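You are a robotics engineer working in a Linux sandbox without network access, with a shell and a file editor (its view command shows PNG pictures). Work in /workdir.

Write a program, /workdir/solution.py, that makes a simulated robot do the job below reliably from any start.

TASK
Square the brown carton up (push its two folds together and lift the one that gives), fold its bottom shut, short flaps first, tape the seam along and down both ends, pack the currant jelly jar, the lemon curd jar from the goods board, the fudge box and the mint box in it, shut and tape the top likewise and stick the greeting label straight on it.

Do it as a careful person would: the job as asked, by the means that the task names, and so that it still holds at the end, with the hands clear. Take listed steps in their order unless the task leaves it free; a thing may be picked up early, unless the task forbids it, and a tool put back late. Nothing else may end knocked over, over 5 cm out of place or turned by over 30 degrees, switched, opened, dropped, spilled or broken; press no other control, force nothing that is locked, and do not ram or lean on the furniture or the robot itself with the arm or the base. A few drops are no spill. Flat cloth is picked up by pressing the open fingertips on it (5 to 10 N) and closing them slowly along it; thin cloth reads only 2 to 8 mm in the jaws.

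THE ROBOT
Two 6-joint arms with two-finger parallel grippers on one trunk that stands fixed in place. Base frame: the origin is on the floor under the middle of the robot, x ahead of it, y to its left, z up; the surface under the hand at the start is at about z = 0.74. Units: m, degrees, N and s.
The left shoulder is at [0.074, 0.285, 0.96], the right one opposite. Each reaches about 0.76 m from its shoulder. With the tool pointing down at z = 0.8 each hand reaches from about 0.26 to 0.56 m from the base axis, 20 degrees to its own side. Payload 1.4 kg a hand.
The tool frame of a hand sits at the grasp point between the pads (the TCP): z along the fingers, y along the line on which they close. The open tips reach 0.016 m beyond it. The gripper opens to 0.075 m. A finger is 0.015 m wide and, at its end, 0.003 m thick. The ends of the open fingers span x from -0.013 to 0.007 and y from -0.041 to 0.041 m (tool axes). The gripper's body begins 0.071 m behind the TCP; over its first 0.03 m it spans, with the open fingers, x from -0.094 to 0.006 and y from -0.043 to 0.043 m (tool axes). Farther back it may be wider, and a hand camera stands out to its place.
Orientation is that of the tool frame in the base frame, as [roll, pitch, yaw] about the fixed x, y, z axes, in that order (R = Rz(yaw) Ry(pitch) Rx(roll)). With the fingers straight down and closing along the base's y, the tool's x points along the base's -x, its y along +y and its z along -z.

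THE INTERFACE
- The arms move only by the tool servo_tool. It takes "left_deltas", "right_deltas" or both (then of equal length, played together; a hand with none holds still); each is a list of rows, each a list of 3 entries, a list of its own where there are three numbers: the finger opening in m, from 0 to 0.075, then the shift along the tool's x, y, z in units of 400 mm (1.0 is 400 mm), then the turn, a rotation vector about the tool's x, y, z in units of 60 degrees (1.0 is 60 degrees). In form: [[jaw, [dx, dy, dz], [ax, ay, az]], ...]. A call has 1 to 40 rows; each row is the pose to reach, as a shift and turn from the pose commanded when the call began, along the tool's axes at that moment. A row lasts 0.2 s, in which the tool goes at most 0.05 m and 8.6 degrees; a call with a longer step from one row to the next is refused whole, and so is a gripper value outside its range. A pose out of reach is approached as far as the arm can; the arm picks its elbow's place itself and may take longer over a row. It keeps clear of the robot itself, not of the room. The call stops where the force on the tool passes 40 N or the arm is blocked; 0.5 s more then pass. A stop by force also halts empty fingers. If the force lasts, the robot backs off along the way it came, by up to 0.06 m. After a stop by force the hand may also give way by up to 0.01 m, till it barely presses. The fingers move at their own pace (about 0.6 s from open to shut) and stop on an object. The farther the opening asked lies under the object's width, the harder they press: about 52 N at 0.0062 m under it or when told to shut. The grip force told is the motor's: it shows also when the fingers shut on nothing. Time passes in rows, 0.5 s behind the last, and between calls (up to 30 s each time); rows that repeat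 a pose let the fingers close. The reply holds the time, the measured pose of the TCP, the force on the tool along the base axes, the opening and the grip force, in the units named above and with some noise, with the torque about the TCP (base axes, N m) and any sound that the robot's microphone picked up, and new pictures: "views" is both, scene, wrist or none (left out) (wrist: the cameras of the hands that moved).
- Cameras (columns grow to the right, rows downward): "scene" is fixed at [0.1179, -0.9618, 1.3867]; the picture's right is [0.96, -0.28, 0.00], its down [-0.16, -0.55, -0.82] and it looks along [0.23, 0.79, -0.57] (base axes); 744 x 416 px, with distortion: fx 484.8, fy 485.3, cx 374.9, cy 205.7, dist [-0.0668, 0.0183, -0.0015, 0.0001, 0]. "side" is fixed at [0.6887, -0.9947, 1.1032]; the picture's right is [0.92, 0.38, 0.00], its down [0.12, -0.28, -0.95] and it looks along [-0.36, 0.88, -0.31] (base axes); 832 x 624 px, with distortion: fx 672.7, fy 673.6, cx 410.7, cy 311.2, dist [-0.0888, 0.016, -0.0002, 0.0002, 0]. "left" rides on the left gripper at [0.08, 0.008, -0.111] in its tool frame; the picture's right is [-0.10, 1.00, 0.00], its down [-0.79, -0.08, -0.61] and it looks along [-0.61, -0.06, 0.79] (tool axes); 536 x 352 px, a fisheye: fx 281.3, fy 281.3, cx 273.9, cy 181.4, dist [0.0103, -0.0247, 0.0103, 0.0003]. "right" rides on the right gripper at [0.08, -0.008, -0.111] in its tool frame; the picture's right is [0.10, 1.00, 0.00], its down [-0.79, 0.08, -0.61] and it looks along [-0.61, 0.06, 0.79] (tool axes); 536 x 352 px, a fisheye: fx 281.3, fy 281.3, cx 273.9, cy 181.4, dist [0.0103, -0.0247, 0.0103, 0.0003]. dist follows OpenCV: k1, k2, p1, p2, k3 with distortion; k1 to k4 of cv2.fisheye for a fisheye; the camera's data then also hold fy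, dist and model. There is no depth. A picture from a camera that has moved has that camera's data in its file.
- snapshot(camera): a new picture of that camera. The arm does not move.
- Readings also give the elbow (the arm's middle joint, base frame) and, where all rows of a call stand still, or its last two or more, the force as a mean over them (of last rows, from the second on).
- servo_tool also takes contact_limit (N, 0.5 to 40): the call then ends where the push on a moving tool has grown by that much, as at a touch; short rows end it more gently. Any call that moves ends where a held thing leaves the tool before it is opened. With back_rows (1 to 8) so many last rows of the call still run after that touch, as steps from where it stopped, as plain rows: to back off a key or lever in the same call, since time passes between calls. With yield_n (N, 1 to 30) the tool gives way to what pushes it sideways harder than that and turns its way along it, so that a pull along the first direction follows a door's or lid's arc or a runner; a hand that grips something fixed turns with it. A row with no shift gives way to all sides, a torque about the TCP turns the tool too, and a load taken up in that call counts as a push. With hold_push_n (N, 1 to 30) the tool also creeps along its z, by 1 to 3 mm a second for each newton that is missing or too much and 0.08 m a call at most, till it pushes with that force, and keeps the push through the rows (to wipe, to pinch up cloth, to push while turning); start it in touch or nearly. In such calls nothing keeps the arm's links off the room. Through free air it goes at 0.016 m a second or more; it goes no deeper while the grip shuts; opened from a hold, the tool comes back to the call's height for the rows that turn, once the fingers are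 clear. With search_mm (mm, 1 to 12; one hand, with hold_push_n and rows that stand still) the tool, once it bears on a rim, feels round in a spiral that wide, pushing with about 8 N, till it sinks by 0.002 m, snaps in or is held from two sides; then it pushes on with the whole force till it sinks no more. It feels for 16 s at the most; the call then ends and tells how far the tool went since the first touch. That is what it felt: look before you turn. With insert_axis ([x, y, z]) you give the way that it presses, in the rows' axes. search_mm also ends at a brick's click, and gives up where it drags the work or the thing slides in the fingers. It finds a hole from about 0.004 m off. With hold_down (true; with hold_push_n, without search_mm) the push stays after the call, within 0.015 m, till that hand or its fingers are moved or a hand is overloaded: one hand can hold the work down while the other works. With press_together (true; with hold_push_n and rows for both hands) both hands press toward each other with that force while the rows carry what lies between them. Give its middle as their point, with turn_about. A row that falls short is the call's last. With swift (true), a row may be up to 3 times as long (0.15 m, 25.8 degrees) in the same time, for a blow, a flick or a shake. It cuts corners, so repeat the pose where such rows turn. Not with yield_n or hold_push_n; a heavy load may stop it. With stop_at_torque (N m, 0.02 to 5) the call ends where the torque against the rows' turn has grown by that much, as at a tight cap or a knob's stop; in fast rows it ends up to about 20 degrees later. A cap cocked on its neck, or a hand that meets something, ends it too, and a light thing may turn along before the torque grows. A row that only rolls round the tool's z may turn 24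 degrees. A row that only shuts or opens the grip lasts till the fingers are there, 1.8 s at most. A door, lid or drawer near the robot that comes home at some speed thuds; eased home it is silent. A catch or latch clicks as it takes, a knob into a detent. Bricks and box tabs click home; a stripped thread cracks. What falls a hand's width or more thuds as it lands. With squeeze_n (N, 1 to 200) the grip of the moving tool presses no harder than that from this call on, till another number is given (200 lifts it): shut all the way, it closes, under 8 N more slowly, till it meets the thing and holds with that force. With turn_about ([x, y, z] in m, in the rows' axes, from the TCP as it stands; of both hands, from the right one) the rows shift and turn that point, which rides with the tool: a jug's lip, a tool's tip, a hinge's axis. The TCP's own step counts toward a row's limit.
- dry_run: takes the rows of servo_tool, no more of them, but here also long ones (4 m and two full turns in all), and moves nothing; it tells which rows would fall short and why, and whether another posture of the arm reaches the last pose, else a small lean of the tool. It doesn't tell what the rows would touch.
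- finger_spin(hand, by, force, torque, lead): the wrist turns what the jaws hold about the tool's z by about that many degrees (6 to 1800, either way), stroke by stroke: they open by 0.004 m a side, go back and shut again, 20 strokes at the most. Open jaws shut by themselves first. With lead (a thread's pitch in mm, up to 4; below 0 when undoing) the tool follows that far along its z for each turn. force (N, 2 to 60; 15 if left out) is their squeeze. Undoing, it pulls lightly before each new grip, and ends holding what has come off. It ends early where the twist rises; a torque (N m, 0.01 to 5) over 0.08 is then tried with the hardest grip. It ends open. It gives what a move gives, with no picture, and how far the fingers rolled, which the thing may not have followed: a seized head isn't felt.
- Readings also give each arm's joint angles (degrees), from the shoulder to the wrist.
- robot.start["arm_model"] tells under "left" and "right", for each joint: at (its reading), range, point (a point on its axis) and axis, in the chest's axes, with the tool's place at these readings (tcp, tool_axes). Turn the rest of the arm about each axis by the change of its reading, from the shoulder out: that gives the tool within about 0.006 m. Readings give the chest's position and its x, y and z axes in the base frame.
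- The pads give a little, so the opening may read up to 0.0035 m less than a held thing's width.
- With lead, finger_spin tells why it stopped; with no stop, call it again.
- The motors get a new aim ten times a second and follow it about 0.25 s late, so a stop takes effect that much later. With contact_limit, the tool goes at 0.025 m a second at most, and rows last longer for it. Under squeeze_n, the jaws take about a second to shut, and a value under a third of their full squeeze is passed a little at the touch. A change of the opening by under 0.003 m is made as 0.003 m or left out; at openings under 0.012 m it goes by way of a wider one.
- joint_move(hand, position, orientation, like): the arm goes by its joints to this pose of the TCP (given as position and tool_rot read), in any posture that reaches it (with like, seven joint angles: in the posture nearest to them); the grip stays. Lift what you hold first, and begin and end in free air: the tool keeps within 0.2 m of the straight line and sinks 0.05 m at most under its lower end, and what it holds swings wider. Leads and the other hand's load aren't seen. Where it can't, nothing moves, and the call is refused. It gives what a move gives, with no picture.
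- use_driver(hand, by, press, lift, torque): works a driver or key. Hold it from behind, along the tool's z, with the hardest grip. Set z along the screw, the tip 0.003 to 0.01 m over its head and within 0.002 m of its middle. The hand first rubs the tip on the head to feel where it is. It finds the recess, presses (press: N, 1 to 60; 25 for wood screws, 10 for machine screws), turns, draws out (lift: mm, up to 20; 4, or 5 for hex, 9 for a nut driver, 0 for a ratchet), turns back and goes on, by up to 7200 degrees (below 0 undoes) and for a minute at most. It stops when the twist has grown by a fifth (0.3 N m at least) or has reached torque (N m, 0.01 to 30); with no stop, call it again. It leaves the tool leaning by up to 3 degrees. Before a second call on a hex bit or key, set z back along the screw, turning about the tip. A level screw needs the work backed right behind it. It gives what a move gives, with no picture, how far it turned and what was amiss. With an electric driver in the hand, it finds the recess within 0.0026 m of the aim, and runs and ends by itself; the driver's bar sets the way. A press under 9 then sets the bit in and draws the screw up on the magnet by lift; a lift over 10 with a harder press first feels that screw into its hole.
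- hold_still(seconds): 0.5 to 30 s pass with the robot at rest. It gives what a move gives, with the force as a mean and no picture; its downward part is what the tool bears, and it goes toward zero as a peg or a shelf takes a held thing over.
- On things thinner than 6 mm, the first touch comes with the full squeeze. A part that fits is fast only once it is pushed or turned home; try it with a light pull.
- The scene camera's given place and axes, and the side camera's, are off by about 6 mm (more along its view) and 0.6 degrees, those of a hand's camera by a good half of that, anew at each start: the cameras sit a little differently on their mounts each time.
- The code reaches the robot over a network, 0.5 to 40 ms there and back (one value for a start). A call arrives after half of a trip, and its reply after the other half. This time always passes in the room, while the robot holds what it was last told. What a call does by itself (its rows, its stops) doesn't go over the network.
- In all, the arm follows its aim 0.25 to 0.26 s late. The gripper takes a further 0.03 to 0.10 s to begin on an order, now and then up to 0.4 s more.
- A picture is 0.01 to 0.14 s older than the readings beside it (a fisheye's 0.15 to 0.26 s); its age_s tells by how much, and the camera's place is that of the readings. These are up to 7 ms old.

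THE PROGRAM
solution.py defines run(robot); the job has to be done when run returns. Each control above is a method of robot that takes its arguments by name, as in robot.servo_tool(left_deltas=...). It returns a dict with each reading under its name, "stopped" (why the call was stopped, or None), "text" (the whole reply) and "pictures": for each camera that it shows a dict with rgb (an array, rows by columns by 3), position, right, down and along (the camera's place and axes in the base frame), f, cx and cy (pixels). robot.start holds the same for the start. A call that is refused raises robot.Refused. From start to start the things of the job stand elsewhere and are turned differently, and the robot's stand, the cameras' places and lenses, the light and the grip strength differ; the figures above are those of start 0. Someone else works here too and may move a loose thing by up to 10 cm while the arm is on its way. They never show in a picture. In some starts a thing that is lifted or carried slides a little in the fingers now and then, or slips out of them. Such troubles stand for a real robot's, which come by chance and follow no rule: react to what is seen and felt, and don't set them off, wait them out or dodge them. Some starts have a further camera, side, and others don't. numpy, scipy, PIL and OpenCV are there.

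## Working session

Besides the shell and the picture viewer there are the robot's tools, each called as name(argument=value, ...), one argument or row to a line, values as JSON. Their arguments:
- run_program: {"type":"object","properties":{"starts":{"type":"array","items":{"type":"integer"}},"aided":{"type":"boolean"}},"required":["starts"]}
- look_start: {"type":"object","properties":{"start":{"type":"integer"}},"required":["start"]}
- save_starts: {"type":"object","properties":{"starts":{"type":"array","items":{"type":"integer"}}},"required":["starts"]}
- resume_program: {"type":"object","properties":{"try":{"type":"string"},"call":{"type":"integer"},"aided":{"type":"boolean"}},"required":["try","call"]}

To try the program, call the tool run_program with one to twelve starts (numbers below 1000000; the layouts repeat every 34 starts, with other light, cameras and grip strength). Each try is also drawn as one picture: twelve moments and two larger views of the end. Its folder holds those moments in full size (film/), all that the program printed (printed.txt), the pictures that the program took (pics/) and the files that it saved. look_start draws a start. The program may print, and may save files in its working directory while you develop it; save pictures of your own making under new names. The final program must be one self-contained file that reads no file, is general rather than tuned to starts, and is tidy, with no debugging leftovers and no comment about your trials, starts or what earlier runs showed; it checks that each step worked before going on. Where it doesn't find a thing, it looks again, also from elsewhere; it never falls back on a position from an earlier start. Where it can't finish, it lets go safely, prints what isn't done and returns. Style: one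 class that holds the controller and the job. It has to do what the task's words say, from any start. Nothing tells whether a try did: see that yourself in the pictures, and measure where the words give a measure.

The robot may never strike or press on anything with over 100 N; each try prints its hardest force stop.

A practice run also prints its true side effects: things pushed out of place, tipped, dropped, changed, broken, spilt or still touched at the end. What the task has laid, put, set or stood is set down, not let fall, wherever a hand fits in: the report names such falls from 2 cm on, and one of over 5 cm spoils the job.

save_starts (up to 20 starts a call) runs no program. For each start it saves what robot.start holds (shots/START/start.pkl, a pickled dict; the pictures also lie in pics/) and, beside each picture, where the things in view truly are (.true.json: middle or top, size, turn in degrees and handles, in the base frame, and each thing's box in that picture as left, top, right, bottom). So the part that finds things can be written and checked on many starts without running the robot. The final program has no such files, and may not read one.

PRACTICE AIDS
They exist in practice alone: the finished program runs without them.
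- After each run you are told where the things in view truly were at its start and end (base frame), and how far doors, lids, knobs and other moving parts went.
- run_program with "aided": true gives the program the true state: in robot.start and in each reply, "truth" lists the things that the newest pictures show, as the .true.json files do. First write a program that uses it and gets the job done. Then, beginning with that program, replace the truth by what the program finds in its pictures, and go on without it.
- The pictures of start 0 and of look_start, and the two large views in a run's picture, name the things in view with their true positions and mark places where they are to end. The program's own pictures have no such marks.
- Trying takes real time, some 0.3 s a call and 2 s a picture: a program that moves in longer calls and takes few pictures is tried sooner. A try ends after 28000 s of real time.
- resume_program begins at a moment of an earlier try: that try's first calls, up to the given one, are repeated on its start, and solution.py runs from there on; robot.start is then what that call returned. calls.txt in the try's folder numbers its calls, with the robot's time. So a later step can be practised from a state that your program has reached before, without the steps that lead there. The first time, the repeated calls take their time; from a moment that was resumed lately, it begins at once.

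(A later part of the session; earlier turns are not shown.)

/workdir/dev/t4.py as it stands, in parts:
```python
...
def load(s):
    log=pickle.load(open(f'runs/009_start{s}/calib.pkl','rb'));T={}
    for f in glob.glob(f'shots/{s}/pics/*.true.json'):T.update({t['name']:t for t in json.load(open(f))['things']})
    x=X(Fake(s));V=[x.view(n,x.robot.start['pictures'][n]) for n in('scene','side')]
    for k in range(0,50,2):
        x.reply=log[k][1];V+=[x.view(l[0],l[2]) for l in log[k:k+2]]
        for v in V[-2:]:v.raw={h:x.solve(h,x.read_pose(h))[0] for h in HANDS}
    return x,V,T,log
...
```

```bash
cd /workdir
cat > dev/lay.py <<'E'
import json,glob,numpy as np
def truth(s):
    T={}
    for f in glob.glob(f'/workdir/shots/{s}/pics/*.true.json'):T.update({t['name']:t for t in json.load(open(f))['things']})
    return T
if __name__=='__main__':
  for s in range(34):
    T=truth(s);g=lambda n:(f"{T[n]['centre'][0]:.2f} {T[n]['centre'][1]:5.2f} {T[n]['yaw']:5.0f}" if n in T else ' '*16)
    print(f'{s:2d}',g('brown carton'),'|',g('goods board'),'|',g('red tape gun'),'|',g('greeting label'),[k for k in T if not any(w in k for w in('carton','jar','box','goods','gun','label'))])
E
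python3 dev/lay.py
```

```text
 0 0.39 -0.29  -108 | 0.28  0.00   -64 |                  | 0.55  0.00   -98 []
 1 0.46 -0.17   -98 |                  |                  | 0.65  0.11   -83 []
 2 0.47 -0.22   -98 | 0.46  0.10   -90 |                  | 0.64  0.07  -111 []
 3 0.47 -0.16   -86 | 0.46  0.12   170 |                  | 0.71  0.08   -79 []
 4 0.41 -0.19  -105 | 0.35  0.11   136 |                  | 0.59  0.09  -100 []
 5 0.47 -0.19  -101 | 0.42  0.12   115 |                  | 0.60  0.10   -92 []
 6 0.38 -0.15   -81 |                  |                  | 0.59  0.10   -87 []
 7                  | 0.45  0.14   100 |                  | 0.71  0.13   -83 []
 8 0.50 -0.07   -99 | 0.39  0.18     7 |                  | 0.68  0.12   -78 []
 9 0.45 -0.25  -107 | 0.30 -0.01    87 |                  | 0.54  0.03  -120 []
10 0.57 -0.22  -118 | 0.50  0.12    26 |                  | 0.74  0.05   -89 []
11 0.47 -0.18   -63 | 0.49  0.09    97 |                  | 0.66  0.02   -72 []
12 0.47 -0.23   -72 | 0.42  0.06   138 |                  | 0.67  0.03   -86 []
13 0.40 -0.18   -68 | 0.32  0.10   -16 |                  | 0.55  0.07  -111 []
14 0.47 -0.20   -95 |                  |                  | 0.58  0.06   -97 []
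15 0.43 -0.24   -83 |                  |                  | 0.59 -0.02   -90 []
16 0.39 -0.03   -87 | 0.31  0.23   -18 |                  | 0.56  0.19   -84 []
17 0.40 -0.24  -120 |                  |                  | 0.59  0.05   -89 []
18 0.40 -0.11   161 | 0.30  0.20   109 |                  | 0.57  0.21  -103 []
19 0.40 -0.18  -106 | 0.39  0.09   -76 |                  | 0.63  0.11   -91 []
20 0.35 -0.16   -65 | 0.31  0.09   173 |                  | 0.52  0.08   -65 []
21 0.39 -0.08   -75 | 0.33  0.19   -88 |                  | 0.54  0.19  -100 []
22 0.51 -0.13   -83 |                  |                  | 0.64  0.17  -111 []
23 0.50 -0.15   -68 |                  |                  | 0.69  0.09   -79 []
24 0.36 -0.16   -88 | 0.37  0.16   129 |                  | 0.56  0.11   -76 []
25 0.39 -0.27  -100 | 0.34  0.04    35 |                  | 0.57 -0.01   -78 []
26 0.37 -0.09   -62 | 0.26  0.20  -175 |                  | 0.51  0.16   -94 []
27 0.48 -0.18   -99 |                  |                  | 0.61  0.10   -98 []
28 0.44 -0.17  -107 | 0.34  0.11   -39 |                  | 0.55  0.08   -98 []
29 0.50 -0.21   -95 |                  |                  | 0.63  0.04   -75 []
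30 0.49 -0.06   -94 | 0.41  0.26  -112 |                  | 0.63  0.22   -93 []
31 0.53 -0.10   -98 |                  |                  | 0.75  0.13   -87 []
32 0.46 -0.05  -110 | 0.52  0.23     3 |                  | 0.69  0.21   -82 []
33 0.45 -0.22   -78 |                  |                  | 0.64  0.06   -89 []
```

```bash
cd /workdir && ls && wc -l src/*.py dev/*.py
```

```text
dev
pics
runs
shots
solution.py
src
start0
tmp
   146 src/00_head.py
   203 src/10_kin.py
   143 src/20_move.py
    92 src/30_cam.py
    81 src/40_cal.py
     3 src/99_tail.py
    34 dev/ba.py
    36 dev/ba2.py
    33 dev/ba3.py
     4 dev/build.py
    22 dev/dry.py
    22 dev/e_square.py
   174 dev/exp.py
     9 dev/lay.py
   186 dev/lib.py
    14 dev/mont.py
   668 dev/packer.py
    13 dev/show.py
    12 dev/t1.py
    24 dev/t10.py
    13 dev/t11.py
     9 dev/t12.py
    16 dev/t2.py
    29 dev/t3.py
    53 dev/t4.py
    30 dev/t5.py
    24 dev/t6.py
    51 dev/t7.py
    46 dev/t8.py
    17 dev/t9.py
    15 dev/tab.py
    14 dev/tab2.py
  2236 total
```

```bash
cd /workdir && cat src/00_head.py src/10_kin.py
```

```text
"""Erect, tape, pack, seal and label a carton with a two-armed robot.

All planning is done in true base coordinates. The joint readings carry constant offsets, which are
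measured from overlapping pictures at the outset and are taken out of every reading and command.
"""
import itertools
from types import SimpleNamespace

import cv2
import numpy as np
from scipy.optimize import least_squares
from scipy.spatial.transform import Rotation

HANDS = ("left", "right")
SIDE = {"left": -1.0, "right": 1.0}
TABLE = 0.74
EX, EY, UP = np.eye(3)
DOWN = np.diag([-1.0, 1.0, -1.0])

# The arm: link lengths (m), the forearm's crook, the TCP seen from the wrist's centre, joint ranges.
UPPER_ARM, FOREARM, WRIST, CROOK = 0.264, 0.2522, 0.074, np.radians(13.76)
SHOULDER_OUT, SHOULDER_Z = 0.02, 0.96
WRIST_TO_TCP = np.array([0.044, 0.0, 0.1662])
JOINT_RANGE = np.radians([[-148, 173], [-88, 118], [2, 175], [-88, 88], [2, 178], [-118, 118]])
WORKING_RANGE = np.radians([[-110, 120], [-88, 118], [30, 175], [-88, 88], [12, 168], [-118, 118]])
JOINT_STIFFNESS = np.array([80.0, 80.0, 80.0, 10.0, 10.0, 10.0])
JOINT_FLEX = np.radians([0.0, 0.04, 0.04, 0.45, 0.9, 0.0])
JOINT_PLAY = np.radians([0.13, 0.04, 0.02, 0.02, 0.04, 0.03])
JOINT_LAG = np.radians([0.17, 0.45, 0.43, 0.33, 0.3, 0.3])
TIP = 0.015
OPEN = 0.075


class Unfinished(Exception):
    """A step did not work and cannot be mended."""


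def unit(v):
    v = np.asarray(v, float)
    return v / np.linalg.norm(v, axis=-1, keepdims=True)


def rotation(vector):
    return Rotation.from_rotvec(np.asarray(vector, float)).as_matrix()


def rotvec(matrix):
    return Rotation.from_matrix(matrix).as_rotvec()


def spin(axis, degrees):
    """Rotation about coordinate axis 0, 1 or 2; degrees may be an array."""
    a = np.radians(degrees)
    out = np.zeros(np.shape(a) + (3, 3))
    i, j = (axis + 1) % 3, (axis + 2) % 3
    out[..., axis, axis] = 1
    out[..., i, i] = out[..., j, j] = np.cos(a)
    out[..., j, i] = np.sin(a)
    out[..., i, j] = -np.sin(a)
    return out


def pose(position=(0, 0, 0), matrix=np.eye(3)):
    position, matrix = np.asarray(position, float), np.asarray(matrix, float)
    out = np.zeros(np.broadcast_shapes(position.shape[:-1], matrix.shape[:-2]) + (4, 4))
    out[..., :3, :3], out[..., :3, 3], out[..., 3, 3] = matrix, position, 1
    return out


def inverse(frame):
    return np.linalg.inv(frame)


def place(frame, points):
    """Points given in a frame, in the frame's parent."""
    return np.asarray(points, float) @ frame[:3, :3].T + frame[:3, 3]


def shifted(frame, by):
    out = np.array(frame)
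    out[..., :3, 3] += by
    return out


def blend(a, b, t):
    turn = rotation(rotvec(b[:3, :3] @ a[:3, :3].T) * t)
    return pose(a[:3, 3] + (b[:3, 3] - a[:3, 3]) * t, turn @ a[:3, :3])


def aim(z, x):
    """Tool axes with the fingers along z and the flat side as near to x as that allows."""
    z = unit(z)
    y = unit(np.cross(z, x))
    return np.stack([np.cross(y, z), y, np.broadcast_to(z, y.shape)], -1)


def attitude(yaw=0.0, pitch=0.0, roll=0.0, lean=0.0):
    """Tool axes: fingers down, pitched toward the heading yaw, leaned sideways, rolled about themselves."""
    return spin(2, yaw) @ spin(1, -np.asarray(pitch)) @ spin(0, lean) @ DOWN @ spin(2, roll)


def tip_at(point, axes):
    """Tool pose that has the fingertips at a point."""
    return pose(np.asarray(point, float) - TIP * axes[..., 2], axes)


def heading(v):
    return np.degrees(np.arctan2(v[1], v[0]))


def wrap(degrees, period=360.0):
    return (degrees + period / 2) % period - period / 2


def block(frame, size, rounding=0.0):
    """An obstacle: a box about a frame, its upright edges rounded."""
    return SimpleNamespace(frame=frame, half=np.asarray(size, float) / 2, rounding=rounding)


class CartonPacker:
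    """The controller and the job."""

    def __init__(self, robot):
        self.robot = robot
        self.reply = robot.start
        self.base = {h: np.array([0.06, -0.3 * SIDE[h], 0.0]) for h in HANDS}
        self.offset = {h: np.zeros(6) for h in HANDS}
        self.stand = {h: np.eye(4) for h in HANDS}
        self.load = {h: None for h in HANDS}
        self.sense = {h: np.zeros(6) for h in HANDS}
        self.push = {h: np.zeros(3) for h in HANDS}
        self.bearing = {h: TIP * UP for h in HANDS}
        self.sent = {h: self.read_pose(h) for h in HANDS}
        self.goal = {h: self.joints(h) for h in HANDS}
        self.trim = {h: np.zeros(6) for h in HANDS}
        self.jaw = {h: OPEN for h in HANDS}
        self.mount = {}
        self.fixed = {}
        self.obstacles = {
            "table": block(pose([0.6, 0, TABLE - 0.1]), [0.9, 2.0, 0.2]),
            "plate": block(pose([0.04, 0, 0.851]), [0.264, 1.0, 0.076]),
            "left shoulder": block(pose(self.base["left"] + 0.92 * UP), [0.15, 0.15, 0.16], 0.075),
            "right shoulder": block(pose(self.base["right"] + 0.92 * UP), [0.15, 0.15, 0.16], 0.075),
            "mast": block(pose([0.0, 0, 1.3]), [0.07, 0.07, 0.9], 0.035),
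        }

    # ------------------------------------------------------------------ kinematics

    def chain(self, hand, q):
        """Tool pose, joint places and joint axes for joint angles of any leading shape."""
        q = np.asarray(q, float)
        side, d = SIDE[hand], np.degrees(q)
        turn = spin(2, side * d[..., 0])
        out, across = turn[..., 0], turn[..., 1]

        def link(length, angle):
            return length * (np.sin(angle)[..., None] * out + np.cos(angle)[..., None] * UP)

        shoulder = self.base[hand] + SHOULDER_OUT * out + SHOULDER_Z * UP
        elbow = shoulder + link(UPPER_ARM, q[..., 1])
        wrist = elbow + link(FOREARM, q[..., 1] + q[..., 2] - CROOK)
        centre = wrist + link(WRIST, q[..., 1:4].sum(-1))
        pitched = turn @ spin(1, d[..., 1:4].sum(-1) - 180)
        axes = pitched @ spin(0, side * (90 - d[..., 4])) @ DOWN @ spin(2, side * d[..., 5])
        places = np.stack([shoulder - SHOULDER_OUT * out, shoulder, elbow, wrist, centre, centre], -2)
        turns = np.stack([side * turn[..., 2], across, across, across, -side * pitched[..., 0], side * axes[..., 2]], -2)
        stand = self.stand[hand]
        return stand @ pose(centre + axes @ WRIST_TO_TCP, axes), place(stand, places), turns @ stand[:3, :3].T

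    def forward(self, hand, q):
        return self.chain(hand, q)[0]

    def solve(self, hand, tool):
        """Joint angles for tool poses, and how far (degrees) they stay inside their ranges."""
        tool = inverse(self.stand[hand]) @ tool
        side, axes = SIDE[hand], tool[..., :3, :3]
        centre = tool[..., :3, 3] - axes @ WRIST_TO_TCP - self.base[hand]
        azimuth = np.arctan2(centre[..., 1], centre[..., 0])
        local = np.swapaxes(spin(2, np.degrees(azimuth)), -1, -2) @ axes
        q5 = np.arccos(np.clip(side * local[..., 1, 2], -1, 1))
        pitch = np.arctan2(local[..., 0, 2], local[..., 2, 2]) % (2 * np.pi)
        r = np.hypot(centre[..., 0], centre[..., 1]) - SHOULDER_OUT - WRIST * np.sin(pitch)
        z = centre[..., 2] - SHOULDER_Z - WRIST * np.cos(pitch)
        cosine = (r * r + z * z - UPPER_ARM ** 2 - FOREARM ** 2) / (2 * UPPER_ARM * FOREARM)
        bend = np.arccos(np.clip(cosine, -1, 1))
        q2 = np.arctan2(r, z) - np.arctan2(FOREARM * np.sin(bend), UPPER_ARM + FOREARM * np.cos(bend))
        rest = spin(1, np.degrees(pitch) - 180) @ spin(0, side * (90 - np.degrees(q5))) @ DOWN
        roll = np.swapaxes(rest, -1, -2) @ local
        q6 = side * np.arctan2(roll[..., 1, 0], roll[..., 0, 0])
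        q = np.stack([side * azimuth, q2, bend + CROOK, pitch - q2 - bend - CROOK, q5, q6], -1)
        read = q - self.offset[hand]
        margin = np.degrees(np.minimum(read - WORKING_RANGE[:, 0], WORKING_RANGE[:, 1] - read).min(-1))
        return q, margin - 200 * np.maximum(cosine - 1, 0)

    def jacobian(self, hand, q):
        tool, places, turns = self.chain(hand, q)
        return np.vstack([np.cross(turns, tool[:3, 3] - places).T, turns.T])

    def read_pose(self, hand):
        turn = Rotation.from_euler("xyz", self.reply[hand + "_tool_rot"], degrees=True)
        return pose(self.reply[hand + "_position"], turn.as_matrix())

    def joints(self, hand):
        """True joint angles now."""
        read = self.solve(hand, self.stand[hand] @ self.read_pose(hand))[0]
        return read + self.offset[hand] + self.give(hand, read)

    def give(self, hand, q):
        """What the joints yield beyond their motors, to weight and to play."""
        tool, places, turns = self.chain(hand, q)
        weights = [(1.2, (places[1] + places[2]) / 2, 1), (1.0, (places[2] + places[3]) / 2, 2),
                   (0.6, places[4], 3), (0.8, place(tool, [-0.03, 0, -0.1]), 5)]
        torque = sum(-9.81 * mass * np.cross(turns, centre - places)[:, 2] * (np.arange(6) <= last)
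                     for mass, centre, last in weights)
        return JOINT_FLEX * (torque - self.burden(hand, q)) - JOINT_PLAY * self.sense[hand]

    def burden(self, hand, q):
        """Joint torques that bear the hand's load and make its push."""
        tool, places, turns = self.chain(hand, q)
        forces = [(self.push[hand], self.bearing[hand])]
        if self.load[hand] is not None:
            forces.append((9.81 * self.load[hand].mass * UP, self.load[hand].centre))
        return sum(np.cross(turns, place(tool, point) - places) @ force for force, point in forces)

    def tool(self, hand):
        """True tool pose now."""
        return self.forward(hand, self.joints(hand))

    def aimed(self, hand):
        """The tool pose last asked for."""
        return self.forward(hand, self.goal[hand])

    def width(self, hand):
        return self.reply[hand + "_width"]

    # ------------------------------------------------------------------ clearance

    @staticmethod
    def hand_balls(jaw):
        """Balls (x, y, z, radius in tool axes) that cover the gripper; the fingertips come first."""
        finger = [(0, 0.0015, 0.012, 0.003), (-0.004, 0.0015, 0.004, 0.004), (0.002, 0.002, -0.008, 0.004),
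                  (-0.018, 0.002, -0.008, 0.004), (0, 0.003, -0.022, 0.006), (-0.015, 0.003, -0.022, 0.006),
                  (-0.031, 0.003, -0.022, 0.006)]
        finger += [(x, 0.009, -0.04, 0.009) for x in (-0.003, -0.025, -0.047)]
        finger += [(x, 0.019, -0.058, 0.01) for x in np.linspace(-0.004, -0.084, 5)]
        balls = [(x, s * (jaw / 2 + y), z, r) for x, y, z, r in finger for s in (-1, 1)]
        balls += [(x, y, -0.07, 0.012) for x in np.linspace(-0.006, -0.082, 4) for y in (-0.032, 0, 0.032)]
        balls += [(-0.085, 0, -0.097, 0.015)] + [(-0.044, 0, z, 0.031) for z in (-0.1, -0.13, -0.16)]
        balls += [(x, 0, -0.122, 0.009) for x in (0, 0.02, 0.04, 0.06)] + [(0.087, 0, -0.12, 0.02)]
        return np.array(balls)

    def arm_balls(self, hand, q, jaw=None, skip=0):
        """Centres and radii of balls that cover the hand, its load and the arm."""
        tool, places, turns = self.chain(hand, q)
        local = self.hand_balls(self.jaw[hand] if jaw is None else jaw)[skip:]
        if self.load[hand] is not None:
            local = np.vstack([local, self.load[hand].balls])
        centres = np.einsum("...ij,nj->...ni", tool[..., :3, :3], local[:, :3]) + tool[..., None, :3, 3]
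        shoulder, elbow, wrist, centre = (places[..., i, :] for i in range(1, 5))
        motor = -SIDE[hand] * turns[..., 4, :]
        arm = [(centre + 0.045 * motor, 0.036), (centre + 0.068 * motor, 0.035), (wrist, 0.045),
               ((wrist + centre) / 2, 0.035), ((shoulder + elbow) / 2, 0.04)]
        arm += [(elbow + (wrist - elbow) * t, 0.05) for t in (0, 0.25, 0.5, 0.75)]
        return (np.concatenate([centres, np.stack([p for p, _ in arm], -2)], -2),
                np.r_[local[:, 3], [r for _, r in arm]])

    @staticmethod
    def distance(points, box):
        p = np.abs((points - box.frame[:3, 3]) @ box.frame[:3, :3]) - box.half
        flat = p[..., :2] + box.rounding
        flat = np.linalg.norm(np.maximum(flat, 0), axis=-1) + np.minimum(flat.max(-1), 0) - box.rounding
        return np.hypot(np.maximum(flat, 0), np.maximum(p[..., 2], 0)) + np.minimum(np.maximum(flat, p[..., 2]), 0)

    def clearance(self, hand, q, jaw=None, skip=0, ignore=(), other=True, extra=()):
        """Least distance of an arm from the obstacles and the other arm; skip leaves out the first balls."""
        centres, radii = self.arm_balls(hand, q, jaw, skip)
        boxes = [box for name, box in self.obstacles.items() if not name.startswith(tuple(ignore))]
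        gap = np.min([(self.distance(centres, box) - radii).min(-1) for box in boxes + list(extra)], 0)
        if other is not False:
            mate = HANDS[1 - HANDS.index(hand)]
            theirs, sizes = self.arm_balls(mate, self.goal[mate] if other is True else other, skip=14)
            big, large = radii > 0.009, sizes > 0.009
            apart = np.linalg.norm(centres[..., big, None, :] - theirs[..., None, large, :], axis=-1)
            gap = np.minimum(gap, (apart - radii[big, None] - sizes[large]).min((-1, -2)) - 0.01)
        return gap

    def choose(self, hand, tools, cost=0.0, enough=0.02, **options):
        """Index and worth (m of clearance, roughly) of the best of several pose sequences [option, step]."""
        q, margin = self.solve(hand, tools)
        margin = margin.min(-1)
        jump = np.degrees(np.abs(np.diff(q, axis=1)).max((1, 2))) if q.shape[1] > 1 else 0 * margin
        worth = np.minimum(margin - 10, 0) * 0.0015 - cost - (margin < 1.5) - (jump > 120)
        best, best_worth = int(np.argmax(worth)), -np.inf
        order = np.argsort(-worth)
        for start in range(0, len(order), 40):
            part = order[start:start + 40]
            if worth[part[0]] + enough <= best_worth:
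                break
            total = worth[part] + np.minimum(self.clearance(hand, q[part], **options).min(-1), enough)
            if total.max() > best_worth:
                best, best_worth = int(part[np.argmax(total)]), total.max()
        return best, best_worth + np.broadcast_to(cost, worth.shape)[best]

    def route(self, hand, target, **options):
        """Joint-space corners of a clear way from the present goal to the target joints."""
        ends = np.array([self.goal[hand], target])
        gaps, tips = self.clearance(hand, ends, **options), self.forward(hand, ends)[:, :3, 3]
        low = np.minimum(WORKING_RANGE[:, 0] + self.offset[hand] + 0.05, ends.min(0))
        high = np.maximum(WORKING_RANGE[:, 1] + self.offset[hand] - 0.05, ends.max(0))
        rng = np.random.default_rng(0)

        def advance(a, b, room):
            """How far the straight way from a to b is clear; close to either end less room will do."""
            q = np.linspace(a, b, int(np.abs(b - a).max() / 0.04) + 2)
            away = np.linalg.norm(self.forward(hand, q)[:, None, :3, 3] - tips, axis=-1)
            want = np.minimum(room, (gaps - 0.002 + 0.15 * away).min(1))
            blocked = np.flatnonzero(self.clearance(hand, q, **options) < want)
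            return b if not len(blocked) else q[max(blocked[0] - 2, 0)]

        def backed_off(q, back, up):
            tool = self.forward(hand, q)
            moved, margin = self.solve(hand, shifted(tool, up * UP - back * tool[:3, 2]))
            return moved if margin > 1 else q

        def searched(room):
            steps = [(0, 0.04), (0.04, 0), (0.03, 0.08), (0.1, 0), (0.04, 0.15), (0.06, 0.24)]
            trees = [[[q]] + [[q, advance(q, backed_off(q, *step), room)] for step in steps] for q in ends]
            for first, last in sorted(itertools.product(*trees), key=lambda ways: len(ways[0]) + len(ways[1])):
                if advance(first[-1], last[-1], room) is last[-1]:
                    return first + last[::-1]
            for turn in range(400):
                wish = np.clip(ends[0] + (ends[1] - ends[0]) * rng.uniform(0, 1, 6) + rng.normal(0, 0.5, 6), low, high)
                for tree in trees[::1 if turn % 2 else -1]:
                    way = min(tree, key=lambda way: np.linalg.norm((way[-1] - wish) * [3, 3, 2, 1, 1, 0.6]))
                    wish, aimed = advance(way[-1], wish, room), wish
                    tree.append(way + [wish])
                if wish is aimed:
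                    return trees[0][-1] + trees[1][-1][-2::-1]
            return None

        for room in (0.025, 0.012):
            corners = searched(room)
            if corners:
                way = [corners.pop(0)]
                while corners:
                    last = max(i for i, q in enumerate(corners) if i == 0 or advance(way[-1], q, room) is q)
                    way, corners = way + [corners[last]], corners[last + 1:]
                return way
        raise Unfinished(f"the {hand} arm has no clear way")
```

```bash
cd /workdir && cat src/20_move.py src/30_cam.py
```

```text
    # ------------------------------------------------------------------ motion

    def command(self, hand, q):
        """The pose to send so that the soft arm comes to rest at the true joint angles q."""
        q = (q - self.offset[hand] - self.give(hand, q) + self.trim[hand] + JOINT_LAG * self.sense[hand]
             + self.burden(hand, q) / JOINT_STIFFNESS)
        q = np.clip(q, JOINT_RANGE[:, 0] + 0.01, JOINT_RANGE[:, 1] - 0.01)
        return inverse(self.stand[hand]) @ self.forward(hand, q)

    def play(self, paths, hold=0, push=None, **options):
        """Run joint paths of equal length, a row for each entry; False if the robot stopped short.

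        push gives for each hand the force (N) that it is to exert by the end, or a list of forces along the way.
        """
        rows = {}
        for hand, path in paths.items():
            rows[hand], last = [], self.goal[hand]
            forces = np.vstack([self.push[hand], (push or {}).get(hand, self.push[hand])])
            for k, q in enumerate(list(path) + [path[-1]] * hold):
                at = (len(forces) - 1) * (k + 1) / len(path)
                self.push[hand] = np.array([np.interp(at, np.arange(len(forces)), part) for part in forces.T])
                self.sense[hand] = np.clip(self.sense[hand] + (q - last) / JOINT_LAG, -1, 1)
                rows[hand].append(self.command(hand, q))
                last = q
        if not self.send(rows, **options):
            return False
        for hand, path in paths.items():
            self.goal[hand] = path[-1]
        return True

    def send(self, rows, **options):
        rows = self.thinned(rows)
        count = len(next(iter(rows.values())))
        size = -(-count // -(-count // 40))
        for first in range(0, count, size):
            deltas = {}
            for hand, poses in rows.items():
                local = inverse(self.sent[hand]) @ np.array(poses[first:first + size])
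                deltas[hand + "_deltas"] = [
                    [float(self.jaw[hand]), (t[:3, 3] / 0.4).tolist(), (np.degrees(rotvec(t[:3, :3])) / 60).tolist()]
                    for t in local]
            self.reply = self.robot.servo_tool(**deltas, **options)
            if self.reply["stopped"] or "out of reach" in self.reply["text"]:
                self.resync(HANDS if self.reply["stopped"] else rows)
                return False
            for hand in rows:
                self.sent[hand] = rows[hand][first:first + size][-1]
        return True

    def thinned(self, rows):
        """The same rows with more put in wherever a step is longer than the robot takes."""
        out = {hand: [] for hand in rows}
        last = {hand: self.sent[hand] for hand in rows}
        for step in zip(*rows.values()):
            step = dict(zip(rows, step))
            count = max(self.row_count(last[hand], step[hand], 0.245, 42) for hand in rows)
            for hand in rows:
                out[hand] += [blend(last[hand], step[hand], (i + 1) / count) for i in range(count)]
            last = step
        return out

    @staticmethod
    def row_count(a, b, speed, turn_speed):
        shift = np.linalg.norm(b[:3, 3] - a[:3, 3]) / speed
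        turn = np.degrees(np.linalg.norm(rotvec(b[:3, :3] @ a[:3, :3].T))) / turn_speed
        return max(1, int(np.ceil(max(shift, turn) / 0.2 - 1e-6)))

    def resync(self, hands):
        """After a stop the robot's aim is about where the arm stands."""
        for hand in hands:
            self.push[hand] = np.zeros(3)
            self.sent[hand], self.goal[hand] = self.read_pose(hand), self.joints(hand)
            self.trim[hand], self.sense[hand] = np.zeros(6), np.zeros(6)

    def line(self, left=None, right=None, speed=0.1, turn_speed=35, **options):
        """Move through tool poses in straight pieces; given both, the hands keep in step."""
        stops = {h: np.reshape(p, (-1, 4, 4)) for h, p in zip(HANDS, (left, right)) if p is not None}
        paths, last = {h: [] for h in stops}, {h: self.aimed(h) for h in stops}
        for step in zip(*stops.values()):
            step = dict(zip(stops, step))
            count = max(self.row_count(last[h], step[h], speed, turn_speed) for h in stops)
            for h in stops:
                q, margin = self.solve(h, np.array([blend(last[h], step[h], (i + 1) / count) for i in range(count)]))
                if margin.min() < -6:
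                    raise Unfinished(f"a place is out of the {h} arm's reach")
                paths[h] += list(q)
            last = step
        return self.play(paths, **options)

    def sweep(self, corners, speed=0.22, **options):
        """Move one or both arms through joint-space corners."""
        paths = {}
        for hand, points in corners.items():
            q = np.vstack([np.linspace(a, b, 30)[1:] for a, b in zip(points, points[1:])])
            q = np.vstack([points[0], q])
            tools = self.forward(hand, q)
            shift = np.linalg.norm(np.diff(tools[:, :3, 3], axis=0), axis=1) / speed
            turn = np.linalg.norm(rotvec(tools[1:, :3, :3] @ np.swapaxes(tools[:-1, :3, :3], 1, 2)), axis=1) / 0.68
            paths[hand] = (q, np.r_[0, np.cumsum(np.maximum(shift, turn) + 1e-9)])
        count = int(max(clock[-1] for _, clock in paths.values()) / 0.2) + 1
        return self.play({hand: np.array([np.interp(np.linspace(0, clock[-1], count + 1)[1:], clock, q[:, j])
                                          for j in range(6)]).T for hand, (q, clock) in paths.items()}, **options)

    def go(self, hand, tool, jaw=None, speed=0.22, hold=0, **options):
        """Bring a hand to a pose by a way that keeps clear of all obstacles."""
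        target, margin = self.solve(hand, tool)
        if margin < -2:
            raise Unfinished(f"a place is out of the {hand} arm's reach")
        widest = self.jaw[hand] if jaw is None else max(jaw, self.jaw[hand])
        corners = self.route(hand, target, jaw=widest, **options)
        self.jaw[hand] = self.jaw[hand] if jaw is None else jaw
        self.trim[hand] = np.zeros(6)
        if not self.sweep({hand: corners}, speed, hold=hold):
            raise Unfinished(f"the {hand} arm was stopped on its way")

    def settle(self, *hands, within=0.002, tries=2):
        """Shake the joints' friction out of free hands until they stand where they were asked to."""
        for attempt in range(tries):
            off = [h for h in hands if np.linalg.norm(self.miss(h)) > within]
            if not off:
                return
            rows = {}
            for hand in off:
                self.trim[hand] += 0.6 * (self.goal[hand] - self.joints(hand)) * (attempt > 0)
                way = np.where(self.sense[hand] < 0, -1, 1)
                self.sense[hand] = np.zeros(6)
                rows[hand] = [self.command(hand, self.goal[hand] - size * way * JOINT_LAG)
                              for size in (2.3, -2.3, 1.8, -1.5, 1.2, -1.0, 0)]
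            self.send(rows)

    def lean(self, rows=4, **push):
        """Let standing hands exert forces."""
        return self.play({hand: [self.goal[hand]] * rows for hand in push}, push=push)

    def miss(self, hand):
        """How far the tool stands from where it was asked to."""
        return self.tool(hand)[:3, 3] - self.aimed(hand)[:3, 3]

    def grip(self, hand, jaw, rows=4, **options):
        self.jaw[hand] = jaw
        self.play({hand: [self.goal[hand]]}, hold=rows - 1, **options)
        return self.width(hand)

    # ------------------------------------------------------------------ cameras

    def view(self, name, picture):
        """A picture with its lens and its true pose as far as that is known."""
        axes = np.array([picture["right"], picture["down"], picture["along"]]).T
        given = pose(picture["position"], Rotation.from_matrix(axes).as_matrix())
        view = SimpleNamespace(
            name=name, rgb=picture["rgb"], fisheye=picture.get("model") == "fisheye",
            focal=np.array([picture["f"], picture.get("fy", picture["f"])]),
            centre=np.array([picture["cx"], picture["cy"]]), lens=np.array(picture.get("dist", [0] * 5), float),
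            read={h: self.joints(h) - self.offset[h] for h in HANDS}, jaw={h: self.width(h) for h in HANDS})
        if name in HANDS:
            self.mount.setdefault(name, inverse(self.read_pose(name)) @ given)
        else:
            self.fixed.setdefault(name, given)
        return self.located(view)

    def located(self, view):
        name = view.name
        if name in HANDS:
            view.frame = self.forward(name, view.read[name] + self.offset[name]) @ self.mount[name]
        else:
            view.frame = self.fixed[name]
        return view

    def snap(self, name):
        return self.view(name, self.robot.snapshot(camera=name)["pictures"][name])

    @staticmethod
    def project(view, points):
        """Pixels of base-frame points."""
        p = (np.asarray(points, float) - view.frame[:3, 3]) @ view.frame[:3, :3]
        k = view.lens
        if view.fisheye:
            r = np.hypot(p[..., 0], p[..., 1]) + 1e-12
            t = np.minimum(np.arctan2(r, p[..., 2]), 1.5)
            xy = p[..., :2] * (t * np.polyval([k[3], k[2], k[1], k[0], 1], t * t) / r)[..., None]
        else:
            x, y = np.moveaxis(p[..., :2] / np.maximum(p[..., 2:], 1e-3), -1, 0)
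            r2 = np.minimum(x * x + y * y, 2)
            gain = np.polyval([k[4], k[1], k[0], 1], r2)
            xy = np.stack([x * gain + 2 * k[2] * x * y + k[3] * (r2 + 2 * x * x),
                           y * gain + k[2] * (r2 + 2 * y * y) + 2 * k[3] * x * y], -1)
        return xy * view.focal + view.centre

    @staticmethod
    def rays(view, pixels):
        """Base-frame directions of pixels."""
        matrix = np.array([[view.focal[0], 0, view.centre[0]], [0, view.focal[1], view.centre[1]], [0, 0, 1]])
        undistort = cv2.fisheye.undistortPoints if view.fisheye else cv2.undistortPoints
        xy = undistort(np.asarray(pixels, float).reshape(-1, 1, 2), matrix, view.lens).reshape(-1, 2)
        return unit(np.c_[xy, np.ones(len(xy))]) @ view.frame[:3, :3].T

    def on_level(self, view, pixels, z):
        """Where the rays of pixels meet the level z."""
        rays = self.rays(view, pixels)
        return view.frame[:3, 3] + rays * ((z - view.frame[2, 3]) / np.minimum(rays[:, 2], -1e-3))[:, None]

    def unhidden(self, view):
        """Mask of the pixels that show neither the robot's arms nor the lens's dark corners."""
        mask = np.ones(view.rgb.shape[:2], np.uint8)
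        for hand in HANDS:
            load, self.load[hand] = self.load[hand], None
            centres, radii = self.arm_balls(hand, view.read[hand] + self.offset[hand], view.jaw[hand])
            self.load[hand] = load
            away = centres - view.frame[:3, 3]
            far = np.linalg.norm(away, axis=1)
            seen = (away @ view.frame[:3, 2] > 0.25 * far) & (far > 0.075)
            grow = 0.004 if hand == view.name else 0.012
            for (u, v), r in zip(self.project(view, centres[seen]), (1.25 * radii[seen] + grow) / far[seen]):
                cv2.circle(mask, (int(u), int(v)), int(r * view.focal[0]), 0, -1)
        if view.fisheye:
            v, u = np.indices(mask.shape)
            mask[np.hypot(u - view.centre[0], v - view.centre[1]) > 1.03 * view.focal[0]] = 0
        return mask

    def resample(self, view, points, image=None):
        """The picture's values at a grid of base-frame points, and where these are in plain view."""
        if not hasattr(view, "mask"):
            view.mask = self.unhidden(view)
        uv = self.project(view, points).astype(np.float32)
        ahead = (points - view.frame[:3, 3]) @ view.frame[:3, 2] > 0.01
        values = cv2.remap(view.rgb if image is None else image, uv[..., 0], uv[..., 1], cv2.INTER_LINEAR,
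                           borderMode=cv2.BORDER_REPLICATE)
        return values, (cv2.remap(view.mask, uv[..., 0], uv[..., 1], cv2.INTER_NEAREST) > 0) & ahead

    @staticmethod
    def grid(frame, x_range, y_range, step):
        """Points of a frame's xy plane; rows run along its x, columns along its y."""
        x, y = np.meshgrid(np.arange(*x_range, step), np.arange(*y_range, step), indexing="ij")
        return place(frame, np.stack([x, y, 0 * x], -1))
```

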